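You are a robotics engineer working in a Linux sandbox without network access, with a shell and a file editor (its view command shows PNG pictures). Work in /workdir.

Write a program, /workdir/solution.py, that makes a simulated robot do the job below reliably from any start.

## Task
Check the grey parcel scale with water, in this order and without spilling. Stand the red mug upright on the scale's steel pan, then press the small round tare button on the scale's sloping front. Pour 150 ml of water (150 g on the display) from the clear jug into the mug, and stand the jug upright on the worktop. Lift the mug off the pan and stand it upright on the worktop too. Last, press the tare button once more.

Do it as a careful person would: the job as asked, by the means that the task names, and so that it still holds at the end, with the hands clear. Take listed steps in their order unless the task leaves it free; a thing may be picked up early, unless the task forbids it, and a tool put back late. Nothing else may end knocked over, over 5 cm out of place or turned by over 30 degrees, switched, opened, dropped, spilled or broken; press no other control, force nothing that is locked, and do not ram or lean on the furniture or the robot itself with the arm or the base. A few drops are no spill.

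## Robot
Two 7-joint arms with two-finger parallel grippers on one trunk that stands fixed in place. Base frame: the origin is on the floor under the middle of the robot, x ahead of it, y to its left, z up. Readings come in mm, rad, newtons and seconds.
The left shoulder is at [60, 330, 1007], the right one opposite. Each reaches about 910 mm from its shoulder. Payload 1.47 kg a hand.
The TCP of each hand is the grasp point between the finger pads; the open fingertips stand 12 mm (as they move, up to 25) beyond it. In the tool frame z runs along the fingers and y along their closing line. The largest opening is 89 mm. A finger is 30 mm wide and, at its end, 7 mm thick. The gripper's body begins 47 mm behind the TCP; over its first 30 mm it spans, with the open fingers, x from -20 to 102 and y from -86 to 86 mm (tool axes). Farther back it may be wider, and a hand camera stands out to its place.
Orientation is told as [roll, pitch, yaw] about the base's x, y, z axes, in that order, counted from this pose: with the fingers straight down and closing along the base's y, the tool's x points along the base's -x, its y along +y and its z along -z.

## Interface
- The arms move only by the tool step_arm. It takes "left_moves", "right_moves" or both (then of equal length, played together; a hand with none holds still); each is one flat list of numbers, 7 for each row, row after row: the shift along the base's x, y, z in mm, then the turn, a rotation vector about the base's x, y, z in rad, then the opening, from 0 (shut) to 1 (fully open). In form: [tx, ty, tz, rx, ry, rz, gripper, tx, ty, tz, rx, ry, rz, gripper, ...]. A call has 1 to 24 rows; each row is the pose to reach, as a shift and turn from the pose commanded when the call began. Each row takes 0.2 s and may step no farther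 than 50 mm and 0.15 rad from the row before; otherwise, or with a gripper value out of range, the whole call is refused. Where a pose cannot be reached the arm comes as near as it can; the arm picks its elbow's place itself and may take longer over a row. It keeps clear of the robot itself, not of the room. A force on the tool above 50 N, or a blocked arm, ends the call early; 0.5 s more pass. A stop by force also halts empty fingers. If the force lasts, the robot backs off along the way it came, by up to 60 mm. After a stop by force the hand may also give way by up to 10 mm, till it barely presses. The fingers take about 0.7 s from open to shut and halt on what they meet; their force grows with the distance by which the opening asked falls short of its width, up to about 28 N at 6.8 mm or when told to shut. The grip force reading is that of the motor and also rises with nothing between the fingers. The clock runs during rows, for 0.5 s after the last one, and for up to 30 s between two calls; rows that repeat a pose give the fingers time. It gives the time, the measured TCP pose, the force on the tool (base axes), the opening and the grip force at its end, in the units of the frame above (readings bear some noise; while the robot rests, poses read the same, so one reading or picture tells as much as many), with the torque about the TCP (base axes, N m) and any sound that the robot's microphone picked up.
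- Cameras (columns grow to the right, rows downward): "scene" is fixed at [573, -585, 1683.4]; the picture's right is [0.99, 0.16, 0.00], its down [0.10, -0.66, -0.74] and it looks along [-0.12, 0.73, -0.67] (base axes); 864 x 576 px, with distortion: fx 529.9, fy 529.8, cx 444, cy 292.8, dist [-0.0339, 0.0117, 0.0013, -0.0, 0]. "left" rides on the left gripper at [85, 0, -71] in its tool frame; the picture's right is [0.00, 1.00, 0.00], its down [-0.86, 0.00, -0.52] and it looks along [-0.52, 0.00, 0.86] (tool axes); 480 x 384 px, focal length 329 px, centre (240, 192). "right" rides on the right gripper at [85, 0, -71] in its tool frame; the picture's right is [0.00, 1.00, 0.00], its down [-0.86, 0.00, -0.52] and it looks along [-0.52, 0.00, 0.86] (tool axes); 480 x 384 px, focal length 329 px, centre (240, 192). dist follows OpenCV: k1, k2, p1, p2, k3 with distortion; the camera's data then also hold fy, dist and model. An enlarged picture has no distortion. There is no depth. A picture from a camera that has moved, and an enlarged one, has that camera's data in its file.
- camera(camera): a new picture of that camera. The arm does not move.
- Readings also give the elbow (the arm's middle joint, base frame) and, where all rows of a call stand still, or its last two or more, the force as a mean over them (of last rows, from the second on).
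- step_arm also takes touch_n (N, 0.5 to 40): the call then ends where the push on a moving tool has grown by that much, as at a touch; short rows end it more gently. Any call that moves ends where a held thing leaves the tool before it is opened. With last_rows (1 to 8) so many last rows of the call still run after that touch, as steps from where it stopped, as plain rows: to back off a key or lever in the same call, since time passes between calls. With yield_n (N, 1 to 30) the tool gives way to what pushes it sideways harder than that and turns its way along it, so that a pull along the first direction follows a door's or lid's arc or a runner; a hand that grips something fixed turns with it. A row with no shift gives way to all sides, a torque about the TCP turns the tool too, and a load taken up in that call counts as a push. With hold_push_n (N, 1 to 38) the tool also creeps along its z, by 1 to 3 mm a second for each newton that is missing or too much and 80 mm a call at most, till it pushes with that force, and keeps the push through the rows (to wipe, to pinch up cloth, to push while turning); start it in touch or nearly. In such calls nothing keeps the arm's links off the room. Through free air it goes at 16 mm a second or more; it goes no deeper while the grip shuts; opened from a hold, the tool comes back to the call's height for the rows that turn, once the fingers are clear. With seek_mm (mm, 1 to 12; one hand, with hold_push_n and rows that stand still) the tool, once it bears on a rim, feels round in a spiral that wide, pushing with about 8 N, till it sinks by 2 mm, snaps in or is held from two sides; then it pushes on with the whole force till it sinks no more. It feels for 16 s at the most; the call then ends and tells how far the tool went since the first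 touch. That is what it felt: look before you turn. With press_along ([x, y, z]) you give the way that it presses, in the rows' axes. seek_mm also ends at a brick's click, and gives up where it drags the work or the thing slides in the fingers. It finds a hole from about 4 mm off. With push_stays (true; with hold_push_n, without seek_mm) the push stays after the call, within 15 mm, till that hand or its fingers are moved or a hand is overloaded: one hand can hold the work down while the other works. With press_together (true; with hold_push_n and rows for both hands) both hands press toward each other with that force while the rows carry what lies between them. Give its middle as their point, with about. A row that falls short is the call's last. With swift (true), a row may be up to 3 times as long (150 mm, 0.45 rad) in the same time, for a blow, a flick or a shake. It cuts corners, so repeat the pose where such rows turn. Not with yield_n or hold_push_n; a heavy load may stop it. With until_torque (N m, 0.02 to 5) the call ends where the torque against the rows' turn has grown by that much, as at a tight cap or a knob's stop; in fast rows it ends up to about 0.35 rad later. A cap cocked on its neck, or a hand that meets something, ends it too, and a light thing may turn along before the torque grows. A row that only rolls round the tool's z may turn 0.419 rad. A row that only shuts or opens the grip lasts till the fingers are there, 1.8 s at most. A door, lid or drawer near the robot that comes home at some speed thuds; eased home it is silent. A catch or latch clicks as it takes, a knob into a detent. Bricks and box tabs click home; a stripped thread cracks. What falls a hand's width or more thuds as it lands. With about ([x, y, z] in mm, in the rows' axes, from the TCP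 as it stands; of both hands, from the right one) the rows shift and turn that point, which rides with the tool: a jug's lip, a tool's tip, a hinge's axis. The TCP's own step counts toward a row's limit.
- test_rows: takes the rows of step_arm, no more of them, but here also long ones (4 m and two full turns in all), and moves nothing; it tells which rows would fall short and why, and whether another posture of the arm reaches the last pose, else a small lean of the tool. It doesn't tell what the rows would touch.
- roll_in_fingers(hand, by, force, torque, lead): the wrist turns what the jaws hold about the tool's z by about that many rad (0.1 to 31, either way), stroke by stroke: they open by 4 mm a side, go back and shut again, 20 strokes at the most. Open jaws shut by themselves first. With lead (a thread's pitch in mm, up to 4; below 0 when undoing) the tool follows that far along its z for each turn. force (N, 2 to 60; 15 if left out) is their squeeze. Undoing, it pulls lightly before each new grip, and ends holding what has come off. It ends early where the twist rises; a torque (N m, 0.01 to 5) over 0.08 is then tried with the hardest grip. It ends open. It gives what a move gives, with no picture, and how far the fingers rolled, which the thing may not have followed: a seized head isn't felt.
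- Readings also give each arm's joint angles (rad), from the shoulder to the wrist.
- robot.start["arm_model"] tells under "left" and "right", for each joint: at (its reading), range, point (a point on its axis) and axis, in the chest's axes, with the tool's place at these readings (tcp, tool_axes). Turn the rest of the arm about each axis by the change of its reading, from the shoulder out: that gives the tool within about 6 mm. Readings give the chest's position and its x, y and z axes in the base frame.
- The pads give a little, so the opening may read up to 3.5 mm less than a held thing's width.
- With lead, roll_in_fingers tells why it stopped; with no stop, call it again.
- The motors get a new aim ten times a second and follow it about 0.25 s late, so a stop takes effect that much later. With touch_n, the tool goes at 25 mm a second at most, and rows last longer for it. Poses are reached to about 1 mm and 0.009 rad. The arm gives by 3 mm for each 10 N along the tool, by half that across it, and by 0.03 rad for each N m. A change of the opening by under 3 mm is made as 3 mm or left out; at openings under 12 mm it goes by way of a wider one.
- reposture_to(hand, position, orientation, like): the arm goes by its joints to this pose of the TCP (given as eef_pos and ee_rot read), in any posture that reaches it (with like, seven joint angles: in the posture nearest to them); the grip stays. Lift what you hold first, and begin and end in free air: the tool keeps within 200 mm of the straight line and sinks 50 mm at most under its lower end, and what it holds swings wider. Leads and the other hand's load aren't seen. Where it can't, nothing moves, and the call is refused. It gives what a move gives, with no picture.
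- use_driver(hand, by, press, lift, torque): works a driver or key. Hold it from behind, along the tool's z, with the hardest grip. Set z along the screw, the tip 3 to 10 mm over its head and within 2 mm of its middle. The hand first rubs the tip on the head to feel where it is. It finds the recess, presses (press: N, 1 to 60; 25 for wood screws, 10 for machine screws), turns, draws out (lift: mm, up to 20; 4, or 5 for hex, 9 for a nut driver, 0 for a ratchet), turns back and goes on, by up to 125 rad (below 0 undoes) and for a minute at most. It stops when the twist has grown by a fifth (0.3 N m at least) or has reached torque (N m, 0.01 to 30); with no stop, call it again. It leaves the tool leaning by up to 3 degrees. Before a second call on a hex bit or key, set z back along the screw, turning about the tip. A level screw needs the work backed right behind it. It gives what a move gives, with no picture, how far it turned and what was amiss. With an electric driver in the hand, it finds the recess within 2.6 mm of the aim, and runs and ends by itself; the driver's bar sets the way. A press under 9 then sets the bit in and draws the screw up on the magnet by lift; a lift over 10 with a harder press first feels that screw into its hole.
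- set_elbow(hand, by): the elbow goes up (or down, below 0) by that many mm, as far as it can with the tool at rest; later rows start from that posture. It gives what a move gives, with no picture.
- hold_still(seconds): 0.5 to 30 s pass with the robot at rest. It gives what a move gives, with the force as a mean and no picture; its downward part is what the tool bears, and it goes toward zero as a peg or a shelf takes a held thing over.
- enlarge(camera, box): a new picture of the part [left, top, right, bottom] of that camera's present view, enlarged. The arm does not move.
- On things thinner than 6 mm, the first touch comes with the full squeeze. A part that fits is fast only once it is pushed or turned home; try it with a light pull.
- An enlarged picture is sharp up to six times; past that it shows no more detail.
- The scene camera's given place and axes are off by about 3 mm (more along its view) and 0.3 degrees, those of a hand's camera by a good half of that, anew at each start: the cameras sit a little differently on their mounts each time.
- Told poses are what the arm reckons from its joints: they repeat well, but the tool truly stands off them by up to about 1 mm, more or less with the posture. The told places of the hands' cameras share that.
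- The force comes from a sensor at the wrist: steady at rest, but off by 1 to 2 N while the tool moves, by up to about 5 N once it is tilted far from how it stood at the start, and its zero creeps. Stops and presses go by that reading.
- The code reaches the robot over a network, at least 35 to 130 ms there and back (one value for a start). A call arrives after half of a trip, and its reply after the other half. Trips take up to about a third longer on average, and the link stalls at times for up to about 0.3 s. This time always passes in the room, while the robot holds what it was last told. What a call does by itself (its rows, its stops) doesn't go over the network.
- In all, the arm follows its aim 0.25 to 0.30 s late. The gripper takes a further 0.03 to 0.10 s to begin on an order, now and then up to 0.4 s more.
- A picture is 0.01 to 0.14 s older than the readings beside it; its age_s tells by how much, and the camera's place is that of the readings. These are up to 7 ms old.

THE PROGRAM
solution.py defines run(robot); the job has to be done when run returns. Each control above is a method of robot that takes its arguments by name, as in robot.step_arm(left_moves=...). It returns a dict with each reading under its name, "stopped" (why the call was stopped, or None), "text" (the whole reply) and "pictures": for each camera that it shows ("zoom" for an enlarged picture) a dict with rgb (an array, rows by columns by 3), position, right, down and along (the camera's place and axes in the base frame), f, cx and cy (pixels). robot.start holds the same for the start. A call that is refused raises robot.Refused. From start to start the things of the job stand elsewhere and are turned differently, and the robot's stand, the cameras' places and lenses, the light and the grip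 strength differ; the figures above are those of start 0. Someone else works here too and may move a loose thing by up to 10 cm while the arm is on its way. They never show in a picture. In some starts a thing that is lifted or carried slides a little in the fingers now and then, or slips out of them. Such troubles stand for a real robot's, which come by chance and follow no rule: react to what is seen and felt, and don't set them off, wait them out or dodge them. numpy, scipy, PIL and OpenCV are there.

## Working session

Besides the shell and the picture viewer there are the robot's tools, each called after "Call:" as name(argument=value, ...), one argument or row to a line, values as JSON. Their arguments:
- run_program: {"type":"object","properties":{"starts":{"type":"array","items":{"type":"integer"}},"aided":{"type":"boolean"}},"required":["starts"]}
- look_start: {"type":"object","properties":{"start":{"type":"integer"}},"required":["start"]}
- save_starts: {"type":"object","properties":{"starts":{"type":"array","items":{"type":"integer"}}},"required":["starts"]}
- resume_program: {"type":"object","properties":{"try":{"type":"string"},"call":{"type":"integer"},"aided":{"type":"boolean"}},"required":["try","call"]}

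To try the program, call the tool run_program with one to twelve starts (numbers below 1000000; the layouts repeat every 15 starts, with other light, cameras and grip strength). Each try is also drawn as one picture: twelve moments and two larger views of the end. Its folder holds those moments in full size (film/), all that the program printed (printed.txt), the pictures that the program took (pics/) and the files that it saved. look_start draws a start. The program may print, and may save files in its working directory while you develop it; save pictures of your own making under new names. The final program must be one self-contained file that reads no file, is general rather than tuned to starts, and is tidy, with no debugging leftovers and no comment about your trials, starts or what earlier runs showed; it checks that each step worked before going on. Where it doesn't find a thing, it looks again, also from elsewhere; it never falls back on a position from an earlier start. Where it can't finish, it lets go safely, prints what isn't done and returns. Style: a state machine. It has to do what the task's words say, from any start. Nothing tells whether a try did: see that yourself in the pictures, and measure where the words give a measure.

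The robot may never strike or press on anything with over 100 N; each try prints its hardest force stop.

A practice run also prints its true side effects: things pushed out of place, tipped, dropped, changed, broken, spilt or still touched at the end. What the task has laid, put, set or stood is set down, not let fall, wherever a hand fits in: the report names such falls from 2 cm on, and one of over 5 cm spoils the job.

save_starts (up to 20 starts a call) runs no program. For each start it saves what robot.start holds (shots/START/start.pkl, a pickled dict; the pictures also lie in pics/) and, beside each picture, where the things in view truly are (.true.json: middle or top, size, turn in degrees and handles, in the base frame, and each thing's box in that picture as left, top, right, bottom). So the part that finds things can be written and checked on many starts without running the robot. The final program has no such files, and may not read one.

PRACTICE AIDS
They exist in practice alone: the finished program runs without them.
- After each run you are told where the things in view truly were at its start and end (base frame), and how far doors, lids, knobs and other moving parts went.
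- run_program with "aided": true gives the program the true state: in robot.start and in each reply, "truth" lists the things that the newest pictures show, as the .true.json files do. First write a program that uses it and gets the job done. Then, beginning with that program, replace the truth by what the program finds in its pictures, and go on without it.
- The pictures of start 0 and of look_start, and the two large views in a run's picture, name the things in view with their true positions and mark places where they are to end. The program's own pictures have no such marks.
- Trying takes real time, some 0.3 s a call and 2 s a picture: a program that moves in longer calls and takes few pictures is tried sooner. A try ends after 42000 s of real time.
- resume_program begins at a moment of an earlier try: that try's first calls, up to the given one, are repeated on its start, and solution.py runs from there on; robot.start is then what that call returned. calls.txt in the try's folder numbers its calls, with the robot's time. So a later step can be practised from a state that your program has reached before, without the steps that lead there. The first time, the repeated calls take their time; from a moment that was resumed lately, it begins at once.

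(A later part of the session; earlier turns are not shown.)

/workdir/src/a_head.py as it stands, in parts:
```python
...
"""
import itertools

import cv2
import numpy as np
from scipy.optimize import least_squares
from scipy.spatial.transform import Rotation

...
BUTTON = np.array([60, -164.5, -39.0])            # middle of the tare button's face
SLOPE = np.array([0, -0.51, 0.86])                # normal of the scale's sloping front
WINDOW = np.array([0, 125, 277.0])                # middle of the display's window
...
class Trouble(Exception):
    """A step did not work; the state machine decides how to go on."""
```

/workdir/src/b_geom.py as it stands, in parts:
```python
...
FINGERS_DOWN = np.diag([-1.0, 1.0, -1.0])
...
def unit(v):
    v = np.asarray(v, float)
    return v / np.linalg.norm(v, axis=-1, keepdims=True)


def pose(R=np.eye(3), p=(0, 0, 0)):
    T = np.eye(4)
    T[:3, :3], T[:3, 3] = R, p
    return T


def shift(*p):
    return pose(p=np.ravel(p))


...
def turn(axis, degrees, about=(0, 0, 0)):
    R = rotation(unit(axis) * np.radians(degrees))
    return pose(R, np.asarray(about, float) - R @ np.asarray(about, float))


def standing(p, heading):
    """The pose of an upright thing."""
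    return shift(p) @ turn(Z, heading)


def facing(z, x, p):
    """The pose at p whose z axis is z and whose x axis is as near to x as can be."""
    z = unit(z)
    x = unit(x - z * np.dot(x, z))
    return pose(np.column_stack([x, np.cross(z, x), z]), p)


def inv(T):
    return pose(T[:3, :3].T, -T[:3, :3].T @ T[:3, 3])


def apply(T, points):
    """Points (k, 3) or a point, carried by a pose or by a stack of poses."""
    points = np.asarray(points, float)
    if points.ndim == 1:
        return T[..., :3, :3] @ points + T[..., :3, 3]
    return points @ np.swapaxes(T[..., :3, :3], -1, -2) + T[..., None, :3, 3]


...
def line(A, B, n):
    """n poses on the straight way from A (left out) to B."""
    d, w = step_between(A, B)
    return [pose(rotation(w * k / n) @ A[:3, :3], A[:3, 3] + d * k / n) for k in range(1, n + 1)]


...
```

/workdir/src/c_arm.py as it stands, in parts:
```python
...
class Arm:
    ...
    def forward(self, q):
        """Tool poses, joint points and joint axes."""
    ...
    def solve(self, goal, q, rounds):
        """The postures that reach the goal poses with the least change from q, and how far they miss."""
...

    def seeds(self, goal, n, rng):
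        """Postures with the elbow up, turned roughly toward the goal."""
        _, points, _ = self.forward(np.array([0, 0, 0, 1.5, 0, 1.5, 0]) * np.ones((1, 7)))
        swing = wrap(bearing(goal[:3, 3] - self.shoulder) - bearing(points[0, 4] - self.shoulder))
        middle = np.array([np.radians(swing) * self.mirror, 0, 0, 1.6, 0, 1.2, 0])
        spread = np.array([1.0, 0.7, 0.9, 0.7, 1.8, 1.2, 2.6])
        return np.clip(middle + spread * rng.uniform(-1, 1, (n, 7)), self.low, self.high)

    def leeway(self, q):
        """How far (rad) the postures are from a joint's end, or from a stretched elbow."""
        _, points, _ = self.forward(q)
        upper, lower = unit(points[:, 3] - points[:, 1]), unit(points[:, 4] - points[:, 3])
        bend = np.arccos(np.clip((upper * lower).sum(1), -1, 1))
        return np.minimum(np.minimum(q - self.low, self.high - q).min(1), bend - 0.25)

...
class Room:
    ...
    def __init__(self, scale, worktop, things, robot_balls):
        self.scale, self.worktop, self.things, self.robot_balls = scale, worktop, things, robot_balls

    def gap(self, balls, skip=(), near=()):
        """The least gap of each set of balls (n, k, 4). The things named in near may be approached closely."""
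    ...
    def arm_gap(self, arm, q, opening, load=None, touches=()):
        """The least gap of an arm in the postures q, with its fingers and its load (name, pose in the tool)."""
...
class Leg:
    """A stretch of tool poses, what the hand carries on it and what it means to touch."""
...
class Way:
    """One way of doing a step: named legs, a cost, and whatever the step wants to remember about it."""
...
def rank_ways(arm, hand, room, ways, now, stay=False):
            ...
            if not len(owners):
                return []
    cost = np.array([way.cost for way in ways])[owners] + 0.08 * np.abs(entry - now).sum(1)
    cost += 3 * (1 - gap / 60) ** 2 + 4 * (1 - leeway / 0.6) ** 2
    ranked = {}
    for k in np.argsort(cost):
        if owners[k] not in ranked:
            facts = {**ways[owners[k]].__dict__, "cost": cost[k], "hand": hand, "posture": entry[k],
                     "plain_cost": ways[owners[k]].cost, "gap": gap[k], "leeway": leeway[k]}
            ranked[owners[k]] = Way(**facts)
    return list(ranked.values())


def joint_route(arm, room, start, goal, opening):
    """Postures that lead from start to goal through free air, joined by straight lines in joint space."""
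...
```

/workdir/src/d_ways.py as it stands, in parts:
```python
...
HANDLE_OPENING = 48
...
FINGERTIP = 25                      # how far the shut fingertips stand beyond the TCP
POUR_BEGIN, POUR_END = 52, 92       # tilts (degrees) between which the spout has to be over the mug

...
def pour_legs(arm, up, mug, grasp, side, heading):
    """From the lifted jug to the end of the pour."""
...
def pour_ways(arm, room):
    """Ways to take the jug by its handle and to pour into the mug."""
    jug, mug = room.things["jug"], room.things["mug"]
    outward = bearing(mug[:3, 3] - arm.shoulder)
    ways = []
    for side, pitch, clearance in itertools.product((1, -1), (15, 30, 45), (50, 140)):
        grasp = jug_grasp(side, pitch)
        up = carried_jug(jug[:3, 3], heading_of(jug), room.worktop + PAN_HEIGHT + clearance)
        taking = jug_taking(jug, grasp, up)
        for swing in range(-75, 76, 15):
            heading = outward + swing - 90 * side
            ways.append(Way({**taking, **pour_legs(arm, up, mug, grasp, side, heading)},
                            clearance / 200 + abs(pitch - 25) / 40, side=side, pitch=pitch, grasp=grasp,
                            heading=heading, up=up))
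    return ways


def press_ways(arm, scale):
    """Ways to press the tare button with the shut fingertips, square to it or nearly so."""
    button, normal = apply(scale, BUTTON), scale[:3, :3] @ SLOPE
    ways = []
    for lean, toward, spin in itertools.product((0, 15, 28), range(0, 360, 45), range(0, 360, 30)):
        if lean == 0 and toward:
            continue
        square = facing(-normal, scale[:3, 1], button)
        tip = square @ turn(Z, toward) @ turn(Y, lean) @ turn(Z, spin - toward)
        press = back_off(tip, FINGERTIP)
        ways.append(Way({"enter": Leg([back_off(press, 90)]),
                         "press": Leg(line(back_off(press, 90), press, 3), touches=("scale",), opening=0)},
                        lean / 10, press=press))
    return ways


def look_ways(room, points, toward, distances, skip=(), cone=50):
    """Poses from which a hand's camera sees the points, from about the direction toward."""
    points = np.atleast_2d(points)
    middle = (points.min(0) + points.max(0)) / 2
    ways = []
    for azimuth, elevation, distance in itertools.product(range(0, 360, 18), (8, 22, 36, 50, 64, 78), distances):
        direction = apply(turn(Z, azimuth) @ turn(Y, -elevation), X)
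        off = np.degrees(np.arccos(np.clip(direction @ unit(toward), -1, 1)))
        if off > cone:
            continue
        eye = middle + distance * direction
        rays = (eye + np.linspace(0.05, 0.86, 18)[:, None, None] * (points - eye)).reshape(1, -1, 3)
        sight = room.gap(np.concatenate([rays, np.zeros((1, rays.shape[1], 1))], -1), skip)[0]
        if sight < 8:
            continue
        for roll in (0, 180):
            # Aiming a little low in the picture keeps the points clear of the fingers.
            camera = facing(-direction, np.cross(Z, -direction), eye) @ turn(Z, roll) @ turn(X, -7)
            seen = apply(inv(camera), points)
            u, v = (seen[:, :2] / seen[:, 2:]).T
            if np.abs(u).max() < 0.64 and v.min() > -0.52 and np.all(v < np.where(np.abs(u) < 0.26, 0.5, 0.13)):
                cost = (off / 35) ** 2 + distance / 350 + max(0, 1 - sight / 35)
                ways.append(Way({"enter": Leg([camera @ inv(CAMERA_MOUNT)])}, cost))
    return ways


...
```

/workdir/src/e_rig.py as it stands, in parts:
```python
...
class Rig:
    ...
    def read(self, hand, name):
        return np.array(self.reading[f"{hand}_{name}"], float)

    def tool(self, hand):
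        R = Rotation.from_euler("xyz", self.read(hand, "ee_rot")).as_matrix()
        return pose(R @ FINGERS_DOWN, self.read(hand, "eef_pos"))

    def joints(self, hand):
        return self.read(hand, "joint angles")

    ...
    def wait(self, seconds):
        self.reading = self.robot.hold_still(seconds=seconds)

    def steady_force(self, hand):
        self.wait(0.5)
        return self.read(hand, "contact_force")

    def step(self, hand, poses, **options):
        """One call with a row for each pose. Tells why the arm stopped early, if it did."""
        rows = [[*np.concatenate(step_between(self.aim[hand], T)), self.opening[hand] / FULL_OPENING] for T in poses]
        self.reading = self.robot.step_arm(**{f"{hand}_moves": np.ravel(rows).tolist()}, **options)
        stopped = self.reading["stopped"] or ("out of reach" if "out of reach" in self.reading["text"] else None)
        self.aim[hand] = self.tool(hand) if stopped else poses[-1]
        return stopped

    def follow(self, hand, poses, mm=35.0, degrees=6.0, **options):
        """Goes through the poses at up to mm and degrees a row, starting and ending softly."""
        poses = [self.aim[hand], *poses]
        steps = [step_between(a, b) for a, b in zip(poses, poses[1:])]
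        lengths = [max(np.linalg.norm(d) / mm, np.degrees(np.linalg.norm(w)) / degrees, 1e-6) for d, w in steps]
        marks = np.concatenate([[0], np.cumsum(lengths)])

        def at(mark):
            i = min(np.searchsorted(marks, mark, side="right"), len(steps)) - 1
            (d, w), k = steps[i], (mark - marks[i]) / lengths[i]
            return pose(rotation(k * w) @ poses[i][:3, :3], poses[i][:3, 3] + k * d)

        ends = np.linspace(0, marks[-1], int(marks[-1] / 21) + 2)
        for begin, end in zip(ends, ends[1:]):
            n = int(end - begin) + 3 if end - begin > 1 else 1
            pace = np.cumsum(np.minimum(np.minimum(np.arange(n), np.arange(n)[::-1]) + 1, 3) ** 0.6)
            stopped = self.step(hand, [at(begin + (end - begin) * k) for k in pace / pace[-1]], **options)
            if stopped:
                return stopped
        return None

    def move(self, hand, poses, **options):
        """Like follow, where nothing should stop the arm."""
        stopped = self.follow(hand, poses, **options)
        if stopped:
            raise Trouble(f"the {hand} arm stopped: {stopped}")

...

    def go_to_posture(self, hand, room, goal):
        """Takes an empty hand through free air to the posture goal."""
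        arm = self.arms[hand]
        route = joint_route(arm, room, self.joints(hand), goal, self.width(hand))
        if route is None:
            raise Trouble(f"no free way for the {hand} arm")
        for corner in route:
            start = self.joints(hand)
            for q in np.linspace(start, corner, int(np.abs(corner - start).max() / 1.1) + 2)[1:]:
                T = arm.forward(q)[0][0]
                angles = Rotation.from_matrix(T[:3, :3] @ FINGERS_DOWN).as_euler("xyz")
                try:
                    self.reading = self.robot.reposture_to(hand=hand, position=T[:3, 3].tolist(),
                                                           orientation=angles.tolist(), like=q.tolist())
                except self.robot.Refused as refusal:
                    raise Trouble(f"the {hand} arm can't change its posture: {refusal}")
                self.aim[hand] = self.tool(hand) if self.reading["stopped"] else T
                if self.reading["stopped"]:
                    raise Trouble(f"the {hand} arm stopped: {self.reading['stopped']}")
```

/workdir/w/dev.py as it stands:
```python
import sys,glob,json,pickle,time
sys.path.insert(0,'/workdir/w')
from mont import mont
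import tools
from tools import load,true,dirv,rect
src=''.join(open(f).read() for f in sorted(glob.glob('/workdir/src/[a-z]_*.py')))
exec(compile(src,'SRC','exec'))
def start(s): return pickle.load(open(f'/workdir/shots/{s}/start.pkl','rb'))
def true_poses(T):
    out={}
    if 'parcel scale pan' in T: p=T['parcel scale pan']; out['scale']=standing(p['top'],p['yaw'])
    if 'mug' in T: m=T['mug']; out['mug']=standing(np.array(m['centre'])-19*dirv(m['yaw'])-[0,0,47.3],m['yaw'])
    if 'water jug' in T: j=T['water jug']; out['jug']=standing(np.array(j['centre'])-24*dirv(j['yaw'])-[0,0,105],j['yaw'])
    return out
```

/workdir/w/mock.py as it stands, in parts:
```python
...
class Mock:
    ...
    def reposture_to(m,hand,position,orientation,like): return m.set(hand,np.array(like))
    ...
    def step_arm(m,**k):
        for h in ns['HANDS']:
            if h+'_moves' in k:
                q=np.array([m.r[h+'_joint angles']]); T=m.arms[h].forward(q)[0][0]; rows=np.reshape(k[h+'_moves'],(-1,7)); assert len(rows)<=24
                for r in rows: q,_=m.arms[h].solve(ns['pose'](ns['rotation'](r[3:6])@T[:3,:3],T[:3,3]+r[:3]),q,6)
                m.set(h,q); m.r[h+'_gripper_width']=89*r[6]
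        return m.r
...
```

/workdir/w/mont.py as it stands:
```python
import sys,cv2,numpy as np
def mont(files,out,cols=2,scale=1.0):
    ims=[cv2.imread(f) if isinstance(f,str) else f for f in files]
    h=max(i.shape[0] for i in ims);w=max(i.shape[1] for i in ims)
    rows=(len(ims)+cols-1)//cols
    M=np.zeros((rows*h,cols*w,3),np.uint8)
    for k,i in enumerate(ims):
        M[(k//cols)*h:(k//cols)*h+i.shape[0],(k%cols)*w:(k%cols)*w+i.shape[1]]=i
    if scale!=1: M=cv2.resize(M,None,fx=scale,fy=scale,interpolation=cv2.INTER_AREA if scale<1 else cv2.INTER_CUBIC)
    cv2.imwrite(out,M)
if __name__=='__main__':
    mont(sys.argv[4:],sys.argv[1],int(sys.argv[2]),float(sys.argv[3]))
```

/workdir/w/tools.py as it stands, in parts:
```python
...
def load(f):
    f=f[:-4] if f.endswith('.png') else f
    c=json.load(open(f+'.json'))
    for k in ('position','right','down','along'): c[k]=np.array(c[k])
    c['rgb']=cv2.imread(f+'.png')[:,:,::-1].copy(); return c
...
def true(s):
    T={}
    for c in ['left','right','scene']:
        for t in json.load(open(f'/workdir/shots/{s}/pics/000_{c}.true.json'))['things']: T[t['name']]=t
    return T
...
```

View /workdir/w/a.png

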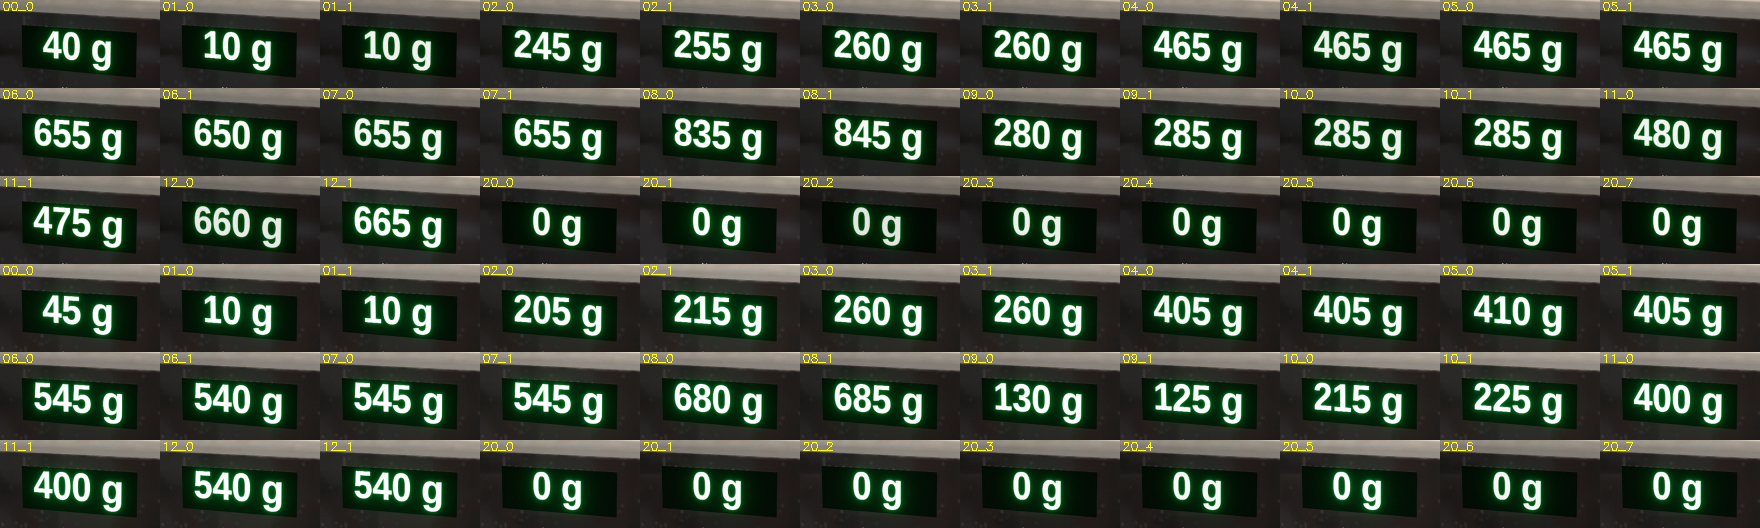

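```bash
cd /workdir && cat > src/f_view.py <<'EOF'
# ---------------------------------------------------------------- pictures

class View:
    """A camera's place and lens, with its picture if it has taken one."""

    def __init__(self, picture, name=None):
        self.name, self.rgb = name, picture["rgb"]
        self.place = pose(np.column_stack([picture["right"], picture["down"], picture["along"]]), picture["position"])
        self.focal = np.array([picture["f"], picture.get("fy", picture["f"])])
        self.centre = np.array([picture["cx"], picture["cy"]])
        self.distortion = picture.get("dist")
        self.size = np.array(self.rgb.shape[1::-1])
        self.layers = {}

    @property
    def eye(self):
        return self.place[:3, 3]

    def project(self, points):
        """Pixels of points in the base frame; what lies behind the camera lands far outside the picture."""
        p = (points - self.eye) @ self.place[:3, :3]
        xy = np.where(p[..., 2:] > 20, np.clip(p[..., :2] / np.maximum(p[..., 2:], 20), -2, 2), -2)
        if self.distortion is not None:
            k1, k2, p1, p2, k3 = self.distortion
            r2 = (xy ** 2).sum(-1, keepdims=True)
            xy = xy * (1 + r2 * (k1 + r2 * (k2 + r2 * k3)) + 2 * (xy @ [p2, p1])[..., None]) + r2 * [p2, p1]
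        return xy * self.focal + self.centre

    def ray(self, pixel):
        xy = (np.asarray(pixel, float) - self.centre) / self.focal
        if self.distortion is not None:
            xy = cv2.undistortPoints(xy.reshape(1, 1, 2), np.eye(3), np.asarray(self.distortion)).ravel()
        return unit(self.place[:3, :3] @ [*xy, 1])

    def pixels_per_mm(self, point):
        return self.focal[0] / max((point - self.eye) @ self.place[:3, 2], 20)

    def contains(self, pixels, margin=0):
        return np.all((pixels > margin) & (pixels < self.size - margin), -1)

    def layer(self, kind, blur=0):
        """The picture's brightness (as a logarithm), redness (0 to 1) or green channel, blurred by so many pixels."""
        blur = round(blur, 1)
        if (kind, blur) not in self.layers:
            r, g, b = np.moveaxis(self.rgb.astype(np.float32), -1, 0)
            if blur:
                layer = cv2.GaussianBlur(self.layer(kind), (0, 0), blur)
            elif kind == "brightness":
                layer = np.log((r + g + b) / 3 + 25)
            elif kind == "redness":
                layer = np.clip(((r - np.maximum(g, b)) / (r + 12) - 0.42) / 0.16, 0, 1)
            else:
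                layer = g
            self.layers[kind, blur] = layer
        return self.layers[kind, blur]

    def sample(self, kind, pixels, blur=0):
        grid = (pixels - 0.5).astype(np.float32).reshape(-1, pixels.shape[-2], 2)
        values = cv2.remap(self.layer(kind, blur), grid, None, cv2.INTER_LINEAR, borderMode=cv2.BORDER_REPLICATE)
        return values.reshape(pixels.shape[:-1])

    def flatten(self, kind, origin, across, down, half_size, step):
        """A layer as it would look from square in front of the plane through origin."""
        u, v = (np.arange(-half, half + step / 2, step) for half in half_size)
        return self.sample(kind, self.project(origin + u[None, :, None] * across + v[:, None, None] * down))


EOF
cat > w/t_ocr.py <<'EOF'
from dev import *
lab0="40 10 10 245 255 260 260 465 465 465 465 655 650 655 655 835 845 280 285 285 285 480 475 660 665 0 0 0 0 0 0 0 0".split()
lab1="45 10 10 205 215 260 260 405 405 410 405 545 540 545 545 680 685 130 125 215 225 400 400 540 540 0 0 0 0 0 0 0 0".split()
fs=sorted(glob.glob('/workdir/runs/015_*/disp_*.pkl')); labs=lab0+lab1
if __name__=='__main__':
  G={}; ims=[]
  for f,l in zip(fs,labs):
    p=pickle.load(open(f,'rb')); v=View(p); S=p['S']
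    im=v.flatten('green',apply(S,WINDOW),S[:3,0],-S[:3,2],(70,32),0.4); ims.append(cv2.cvtColor(im.astype(np.uint8),cv2.COLOR_GRAY2BGR))
    core=im[40:120,60:290]; thr=0.7*np.percentile(core,98)
    n,L,st,c=cv2.connectedComponentsWithStats((im>thr).astype(np.uint8))
    bs=sorted([b for b in st[1:] if 40<b[3]<70 and b[2]<50],key=lambda b:b[0])
    assert len(bs)==len(l)+1,(f,bs)
    if l in('0','465','10'): print(l,[tuple((np.array(b[:4])*.4-[70,32,0,0]).round(1).tolist()) for b in bs[:1]+bs[-2:]]) if f.endswith('_1.pkl') else 0
    for ch,b in zip(l+'g',bs):
        w=b[3]*0.75; x=b[0]+b[2]/2
        g=cv2.getRectSubPix((im>thr).astype(np.float32),(int(round(w)),int(b[3])),(x-.5,b[1]+b[3]/2-.5))
        G.setdefault(ch,[]).append(cv2.resize(g,(9,12),interpolation=cv2.INTER_AREA))
  G={k:np.mean(v,0) for k,v in G.items()}; G['9']=G['6'][::-1,::-1]
  rows=['|'.join(''.join(' .+#'[int(round(3*x))] for x in G[k][r]) for k in '0123456789g') for r in range(12)]
  print('\n'.join(rows)); open('/workdir/w/glyphs.txt','w').write('\n'.join(rows))
  mont(ims[::6],'/workdir/w/a.png',4)
EOF
cd w && timeout 100 python3 t_ocr.py
```

```text
10 [(-32.0, -10.0, 14.8, 21.6), (-15.2, -10.4, 14.8, 22.0), (10.4, -5.2, 15.6, 23.2)]
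465 [(-42.0, -10.0, 17.2, 21.6), (-7.2, -10.0, 15.6, 22.0), (18.8, -5.2, 15.6, 23.2)]
465 [(-42.0, -10.0, 17.2, 21.6), (-7.2, -10.0, 15.6, 22.0), (18.8, -5.2, 15.6, 23.2)]
0 [(-24.0, -10.0, 14.8, 22.0), (-24.0, -10.0, 14.8, 22.0), (1.6, -5.2, 15.6, 23.2)]
10 [(-31.6, -10.0, 14.4, 21.6), (-15.2, -10.4, 14.8, 22.0), (10.4, -5.6, 16.0, 23.2)]
0 [(-24.0, -10.4, 14.8, 22.0), (-24.0, -10.4, 14.8, 22.0), (1.6, -5.6, 16.0, 23.6)]
  +###+  |  .###   |  +###+  |  ++##+  |    +##+ | ####### |  .###+. |.+#++#++.| .+###+. |  +##+.  | .+##+++.
 +#####+ | +####   | ####### | +###### |   .###+ |.####### | +###### |+#######+| ###+### | ######+ | ###+###+
 ##. .## |+#+###   |.##. .##.|.##. .##.|   +###+ |.##      | ##+ .#+.|   ...##.|.##. .##.|.##. +## |.##.  ##+
.##   ##.|.. +##   |...   ##.|...   ##.|  .#++#+ |.##      |.##      |     +#+ |.##   ##.|+##   ##.|.##   +#+
+##   ##+|   +##   |     .##.|     +## | .## +#+ |.##+##+. |+#+.+++  |    .##  | ##+ +## |+##   ##+|+##   +#+
+##   ##+|   +##   |    .##+ |   +###. | +#. +#+ |.#######.|+######+ |    ##.  | .#####. |.##. .##+|.##   ##+
+##   ##+|   +##   |   +##+  |   +###+ |.#+  ##+ |.++. .##+|+##. .##.|   .##   | ##++### | +######+|.##. .##+
+##   ##+|   +##   |  +##+   |     .##+|##...##+.|      +#+|+##   ##+|   ##+   |+##   ##+|  +++.+#+| +######+
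.##   ##.|   +##   | +##.    |.+.   ##+|#########| ..   +#+|.##   ##+|  .##.   |+#+   +#+|      ##.|  .++.+#+
 ##. .## |   +##   |.##+     |+##. .##+|+++++###+|+##. .##+| ##+ .##.|  +##    |+##   ##+|.+#. +## | .+.  ##.
 +#####+ |+#######+|+#######+| #######.|     +#+ |.####### | +###### |  +#+    |.###+###.| ######+ | +##++## 
  +###.  |+#######+|+#######+|  +###+. |     +#+ | .+###+  |  .+##+  |  +#+    | .+###+. | .+###.  |  +###+  
```

View /workdir/w/a.png

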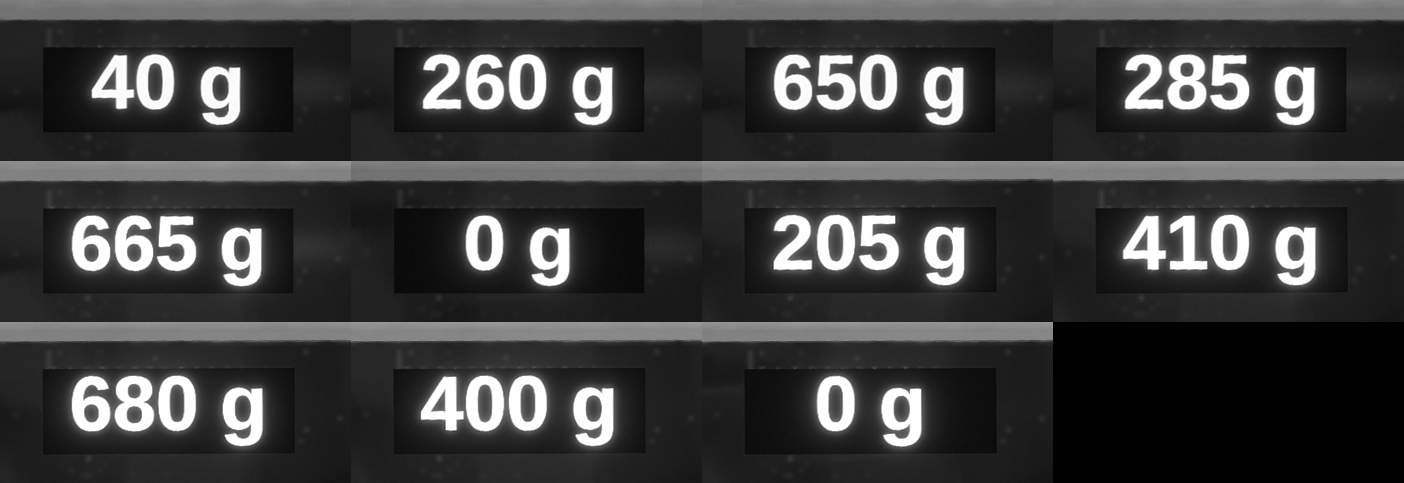

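```bash
cd /workdir && df -h /workdir | tail -1 && python3 - <<'EOF'
import re
# ---- rig
s=open('src/e_rig.py').read()
a=s.index("    def go_to_posture")
s=s[:a]+'''    def go_to_posture(self, hand, room, goal):
        """Takes an empty hand through free air to the posture goal, or as near to it as the arm will come."""
        arm = self.arms[hand]
        route = joint_route(arm, room, self.joints(hand), goal, self.width(hand))
        if route is None:
            raise Trouble(f"no free way for the {hand} arm")
        for corner in route:
            start = self.joints(hand)
            pieces = int(np.abs(corner - start).max() / 0.9) + 1
            poses = []
            tracked = start
            for end in np.linspace(start, corner, pieces + 1)[1:]:
                wanted = np.linspace(tracked, end, 11)[1:]
                piece, balls = arm.balls(wanted)
                reached = arm.track(piece, tracked)
                if np.abs(arm.balls(reached)[1] - balls).max() < 25 and arm.leeway(reached).min() > 0.03:
                    poses, tracked = poses + list(piece), reached[-1]
                    continue
                self.move(hand, poses, mm=45, degrees=7.5)
                if not self.reposture(hand, end):
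                    if room.arm_gap(arm, reached, self.width(hand)).min() < 0:
                        raise Trouble(f"the {hand} arm can't change its posture")
                    self.move(hand, list(piece), mm=45, degrees=7.5)
                poses, tracked = [], self.joints(hand)
            self.move(hand, poses, mm=45, degrees=7.5)

    def reposture(self, hand, q):
        """Moves by the joints, for the changes that rows of poses don't bring about. Tells whether the robot did."""
        T = self.arms[hand].forward(q)[0][0]
        angles = Rotation.from_matrix(T[:3, :3] @ FINGERS_DOWN).as_euler("xyz")
        try:
            self.reading = self.robot.reposture_to(hand=hand, position=T[:3, 3].tolist(), orientation=angles.tolist(),
                                                   like=q.tolist())
        except self.robot.Refused:
            return False
        self.aim[hand] = self.tool(hand) if self.reading["stopped"] else T
        if self.reading["stopped"]:
            raise Trouble(f"the {hand} arm stopped: {self.reading['stopped']}")
        return True


'''
s=s.replace('''    def steady_force(self, hand):
        self.wait(0.5)
        return self.read(hand, "contact_force")
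''','''    def borne(self, hand):
        """The downward force on the resting tool."""
        self.wait(0.5)
        return -self.read(hand, "contact_force")[2]
''')
s=s.replace('''        self.reading = self.robot.step_arm(**{f"{hand}_moves": np.ravel(rows).tolist()}, **options)
''','''        try:
            self.reading = self.robot.step_arm(**{f"{hand}_moves": np.ravel(rows).tolist()}, **options)
        except self.robot.Refused as refusal:
            raise Trouble(f"a move of the {hand} arm was refused: {refusal}") from refusal
''')
s=s.replace('''        poses = [self.aim[hand], *poses]
''','''        if not len(poses):
            return None
        poses = [self.aim[hand], *poses]
''')
open('src/e_rig.py','w').write(s)

# ---- arm
s=open('src/c_arm.py').read()
s=s.replace('''    def seeds(self''','''    def track(self, poses, q):
        """The postures that the arm takes when it follows the poses from the posture q."""
        postures = [np.atleast_2d(q)]
        for T in poses:
            postures.append(self.solve(T, postures[-1], 5)[0])
        return np.vstack(postures[1:])

    def seeds(self''')
s=s.replace('''        self.scale, self.worktop, self.things, self.robot_balls = scale, worktop, things, robot_balls''','''        self.scale, self.worktop, self.things, self.robot_balls = scale, worktop, dict(things), robot_balls''')
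s=s.replace(''', "gap": gap[k], "leeway": leeway[k]}''','}')
open('src/c_arm.py','w').write(s)

# ---- ways
s=open('src/d_ways.py').read()
a=s.index("def press_ways"); b=s.index("def look_ways")
s=s[:a]+'''def press_ways(scale):
    """Ways to press the tare button with the shut fingertips, square to it or with their leading edge."""
    button, normal = apply(scale, BUTTON), scale[:3, :3] @ SLOPE
    ways = []
    for lean, toward, spin in itertools.product((0, 15, 28), range(0, 360, 45), range(0, 360, 30)):
        if lean == 0 and toward:
            continue
        tip = facing(-normal, scale[:3, 1], button) @ turn(Z, toward) @ turn(Y, lean) @ turn(Z, spin - toward)
        edge = np.tanh(-8 * normal @ tip[:3, :2]) * [12, 4.5]
        press = tip @ shift(*-edge, -FINGERTIP)
        entry = shift(90 * normal) @ press
        ways.append(Way({"enter": Leg([entry]), "press": Leg(line(entry, press, 3), touches=("scale",), opening=0)},
                        lean / 10, press=press))
    return ways


'''+s[b:]
s=s.replace('''            ways.append(Way({**taking, **pour_legs(arm, up, mug, grasp, side, heading)},
                            clearance / 200 + abs(pitch - 25) / 40, side=side, pitch=pitch, grasp=grasp,
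                            heading=heading, up=up))''','''            ways.append(Way({**taking, **pour_legs(arm, up, mug, grasp, side, heading)},
                            clearance / 200 + abs(pitch - 25) / 40, take=jug @ grasp, held=inv(grasp),
                            heading=heading, opening=HANDLE_OPENING))''')
s=s.replace("POUR_BEGIN, POUR_END = 52, 92 ","POUR_BEGIN, POUR_END = 52, 90 ")
open('src/d_ways.py','w').write(s)

# ---- view
s=open('src/f_view.py').read()
s=s.replace('''    """A camera's place and lens, with its picture if it has taken one."""

    def __init__(self, picture, name=None):
        self.name, self.rgb = name, picture["rgb"]
''','''    """A picture, its camera's place and lens, and the balls of the robot that may stand in its way."""

    def __init__(self, picture, camera=None, blinds=np.zeros((0, 4))):
        self.camera, self.rgb, self.blinds = camera, picture["rgb"], blinds
''')
s=s.replace('''    def layer(self''','''    def sees(self, points, spare=0):
        """Which of the points lie in the picture, with no part of the robot before them."""
        rays, centres = points - self.eye, self.blinds[:, :3] - self.eye
        along = np.clip(rays @ centres.T / (rays ** 2).sum(1, keepdims=True), 0, 1)
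        passing = np.linalg.norm(along[..., None] * rays[:, None] - centres, axis=-1)
        return self.contains(self.project(points), 3) & np.all(passing > self.blinds[:, 3] + spare, 1)

    def layer(self''')
open('src/f_view.py','w').write(s)

rows=open('w/glyphs.txt').read().split('\n')
open('src/g_display.py','w').write('''# ---------------------------------------------------------------- reading the display

GLYPH_NAMES = "0123456789g"
GLYPH_ART = (
'''+''.join(f'    "{r}",\n' for r in rows)+''')
GLYPHS = np.array([[" .+#".index(c) for row in GLYPH_ART for c in row.split("|")[k]] for k in range(len(GLYPH_NAMES))])
GLYPHS = unit(GLYPHS - GLYPHS.mean(1, keepdims=True))


def glyphs_in(lit, step):
    """The signs in a mask of lit pixels (step mm each), as (sign, middle's column, middle's row) in mm."""
    found = []
    for x, y, width, height, area in cv2.connectedComponentsWithStats(lit.astype(np.uint8))[2][1:]:
        if 2 < height * step < 7 and 4 < width * step < 19 and area > 0.7 * width * height:
            found.append(("-", (x + width / 2) * step, (y + height / 2) * step))
        if not 14 < height * step < 28 or width > 3.3 * height:
            continue
        joined = max(1, round(width / height / 0.77))
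        for middle in x + width * (np.arange(joined) + 0.5) / joined:
            cell = cv2.getRectSubPix(lit.astype(np.float32), (round(0.75 * height), int(height)),
                                     (middle - 0.5, y + height / 2 - 0.5))
            cell = cv2.resize(cell, (9, 12), interpolation=cv2.INTER_AREA).ravel()
            likeness = GLYPHS @ unit(cell - cell.mean() + 1e-6)
            second, best = np.sort(likeness)[-2:]
            sure = best > 0.72 and best - second > 0.03
            found.append((GLYPH_NAMES[likeness.argmax()] if sure else "?", middle * step, (y + height / 2) * step))
    return found


def read_display(view, scale):
    """The grams on the display, or None."""
    step = 0.4
    face = view.flatten("green", apply(scale, WINDOW), scale[:3, 0], -scale[:3, 2], (85, 36), step)
    for threshold in (175, 205, 145, 230, 115):
        signs = glyphs_in(face > threshold, step)
        for _, column, row in (sign for sign in signs if sign[0] == "g"):
            before = sorted((u, sign) for sign, u, v in signs if -85 < u - column < -10 and -11 < v - row < 4)
            text = "".join(sign for _, sign in before)
            spacing = np.diff([u for u, _ in before] + [column])
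            if re.fullmatch(r"0|-?[1-9]\\d*", text) and spacing[-1] < 31 and np.all(spacing[:-1] < 22):
                return int(text)
    return None


''')
s=open('src/a_head.py').read()
s=s.replace("import itertools\n","import collections\nimport itertools\nimport re\n").replace("from scipy.optimize import least_squares\n","")
open('src/a_head.py','w').write(s)
EOF
cat > w/t_ocr2.py <<'EOF'
from t_ocr import *
t=time.time(); bad=0
for f,l in zip(fs,labs):
    p=pickle.load(open(f,'rb')); g=read_display(View(p),p['S'])
    if g!=int(l): print(f,l,g); bad+=1
print(len(fs),'bad',bad,(time.time()-t)/len(fs))
S=standing([699,341,1015],-45)
for f in sorted(glob.glob('/workdir/runs/013_start1/*disp*.pkl'))[-4:]: print(f[-20:],read_display(View(pickle.load(open(f,'rb'))),S))
print([read_display(View(start(s)['pictures']['scene']),true_poses(true(s))['scale']) for s in range(15)])
for s in range(15):
    v=View(start(s)['pictures']['scene']); S=true_poses(true(s))['scale']; print(s,round(np.degrees(np.arccos(unit(v.eye-apply(S,WINDOW))@-S[:3,1]))),end='; ')
# water left in the jug at each tilt
h=np.arange(10,209,1.)+.5; r=np.interp(h,[10,30,55,100,150,180,209],[50,56,57,54,48,45.5,47]); x=np.arange(-60,60,.5)+.25
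w=2*np.sqrt(np.maximum(r[:,None]**2-x**2,0))*.5
print({t:int((w*((x*np.sin(np.radians(t))+h[:,None]*np.cos(np.radians(t)))<(-59*np.sin(np.radians(t))+209*np.cos(np.radians(t))))).sum()/1000) for t in range(50,92,3)})
EOF
cd w && timeout 100 python3 t_ocr2.py
```

```text
/dev/vda        252G  1.7G   80G   3% /
66 bad 0 0.008354761383750221
start1/disp_69_3.pkl 0
start1/disp_70_0.pkl 0
t1/sdisp_pressed.pkl 300
art1/sdisp_tared.pkl 0
[0, 0, None, 0, 0, 0, None, 0, 0, None, 0, 0, 0, 0, None]
0 42; 1 38; 2 74; 3 42; 4 63; 5 67; 6 82; 7 57; 8 41; 9 86; 10 55; 11 76; 12 41; 13 42; 14 91; {50: 1158, 53: 1087, 56: 1003, 59: 904, 62: 791, 65: 671, 68: 552, 71: 437, 74: 331, 77: 233, 80: 147, 83: 76, 86: 23, 89: 0}
```

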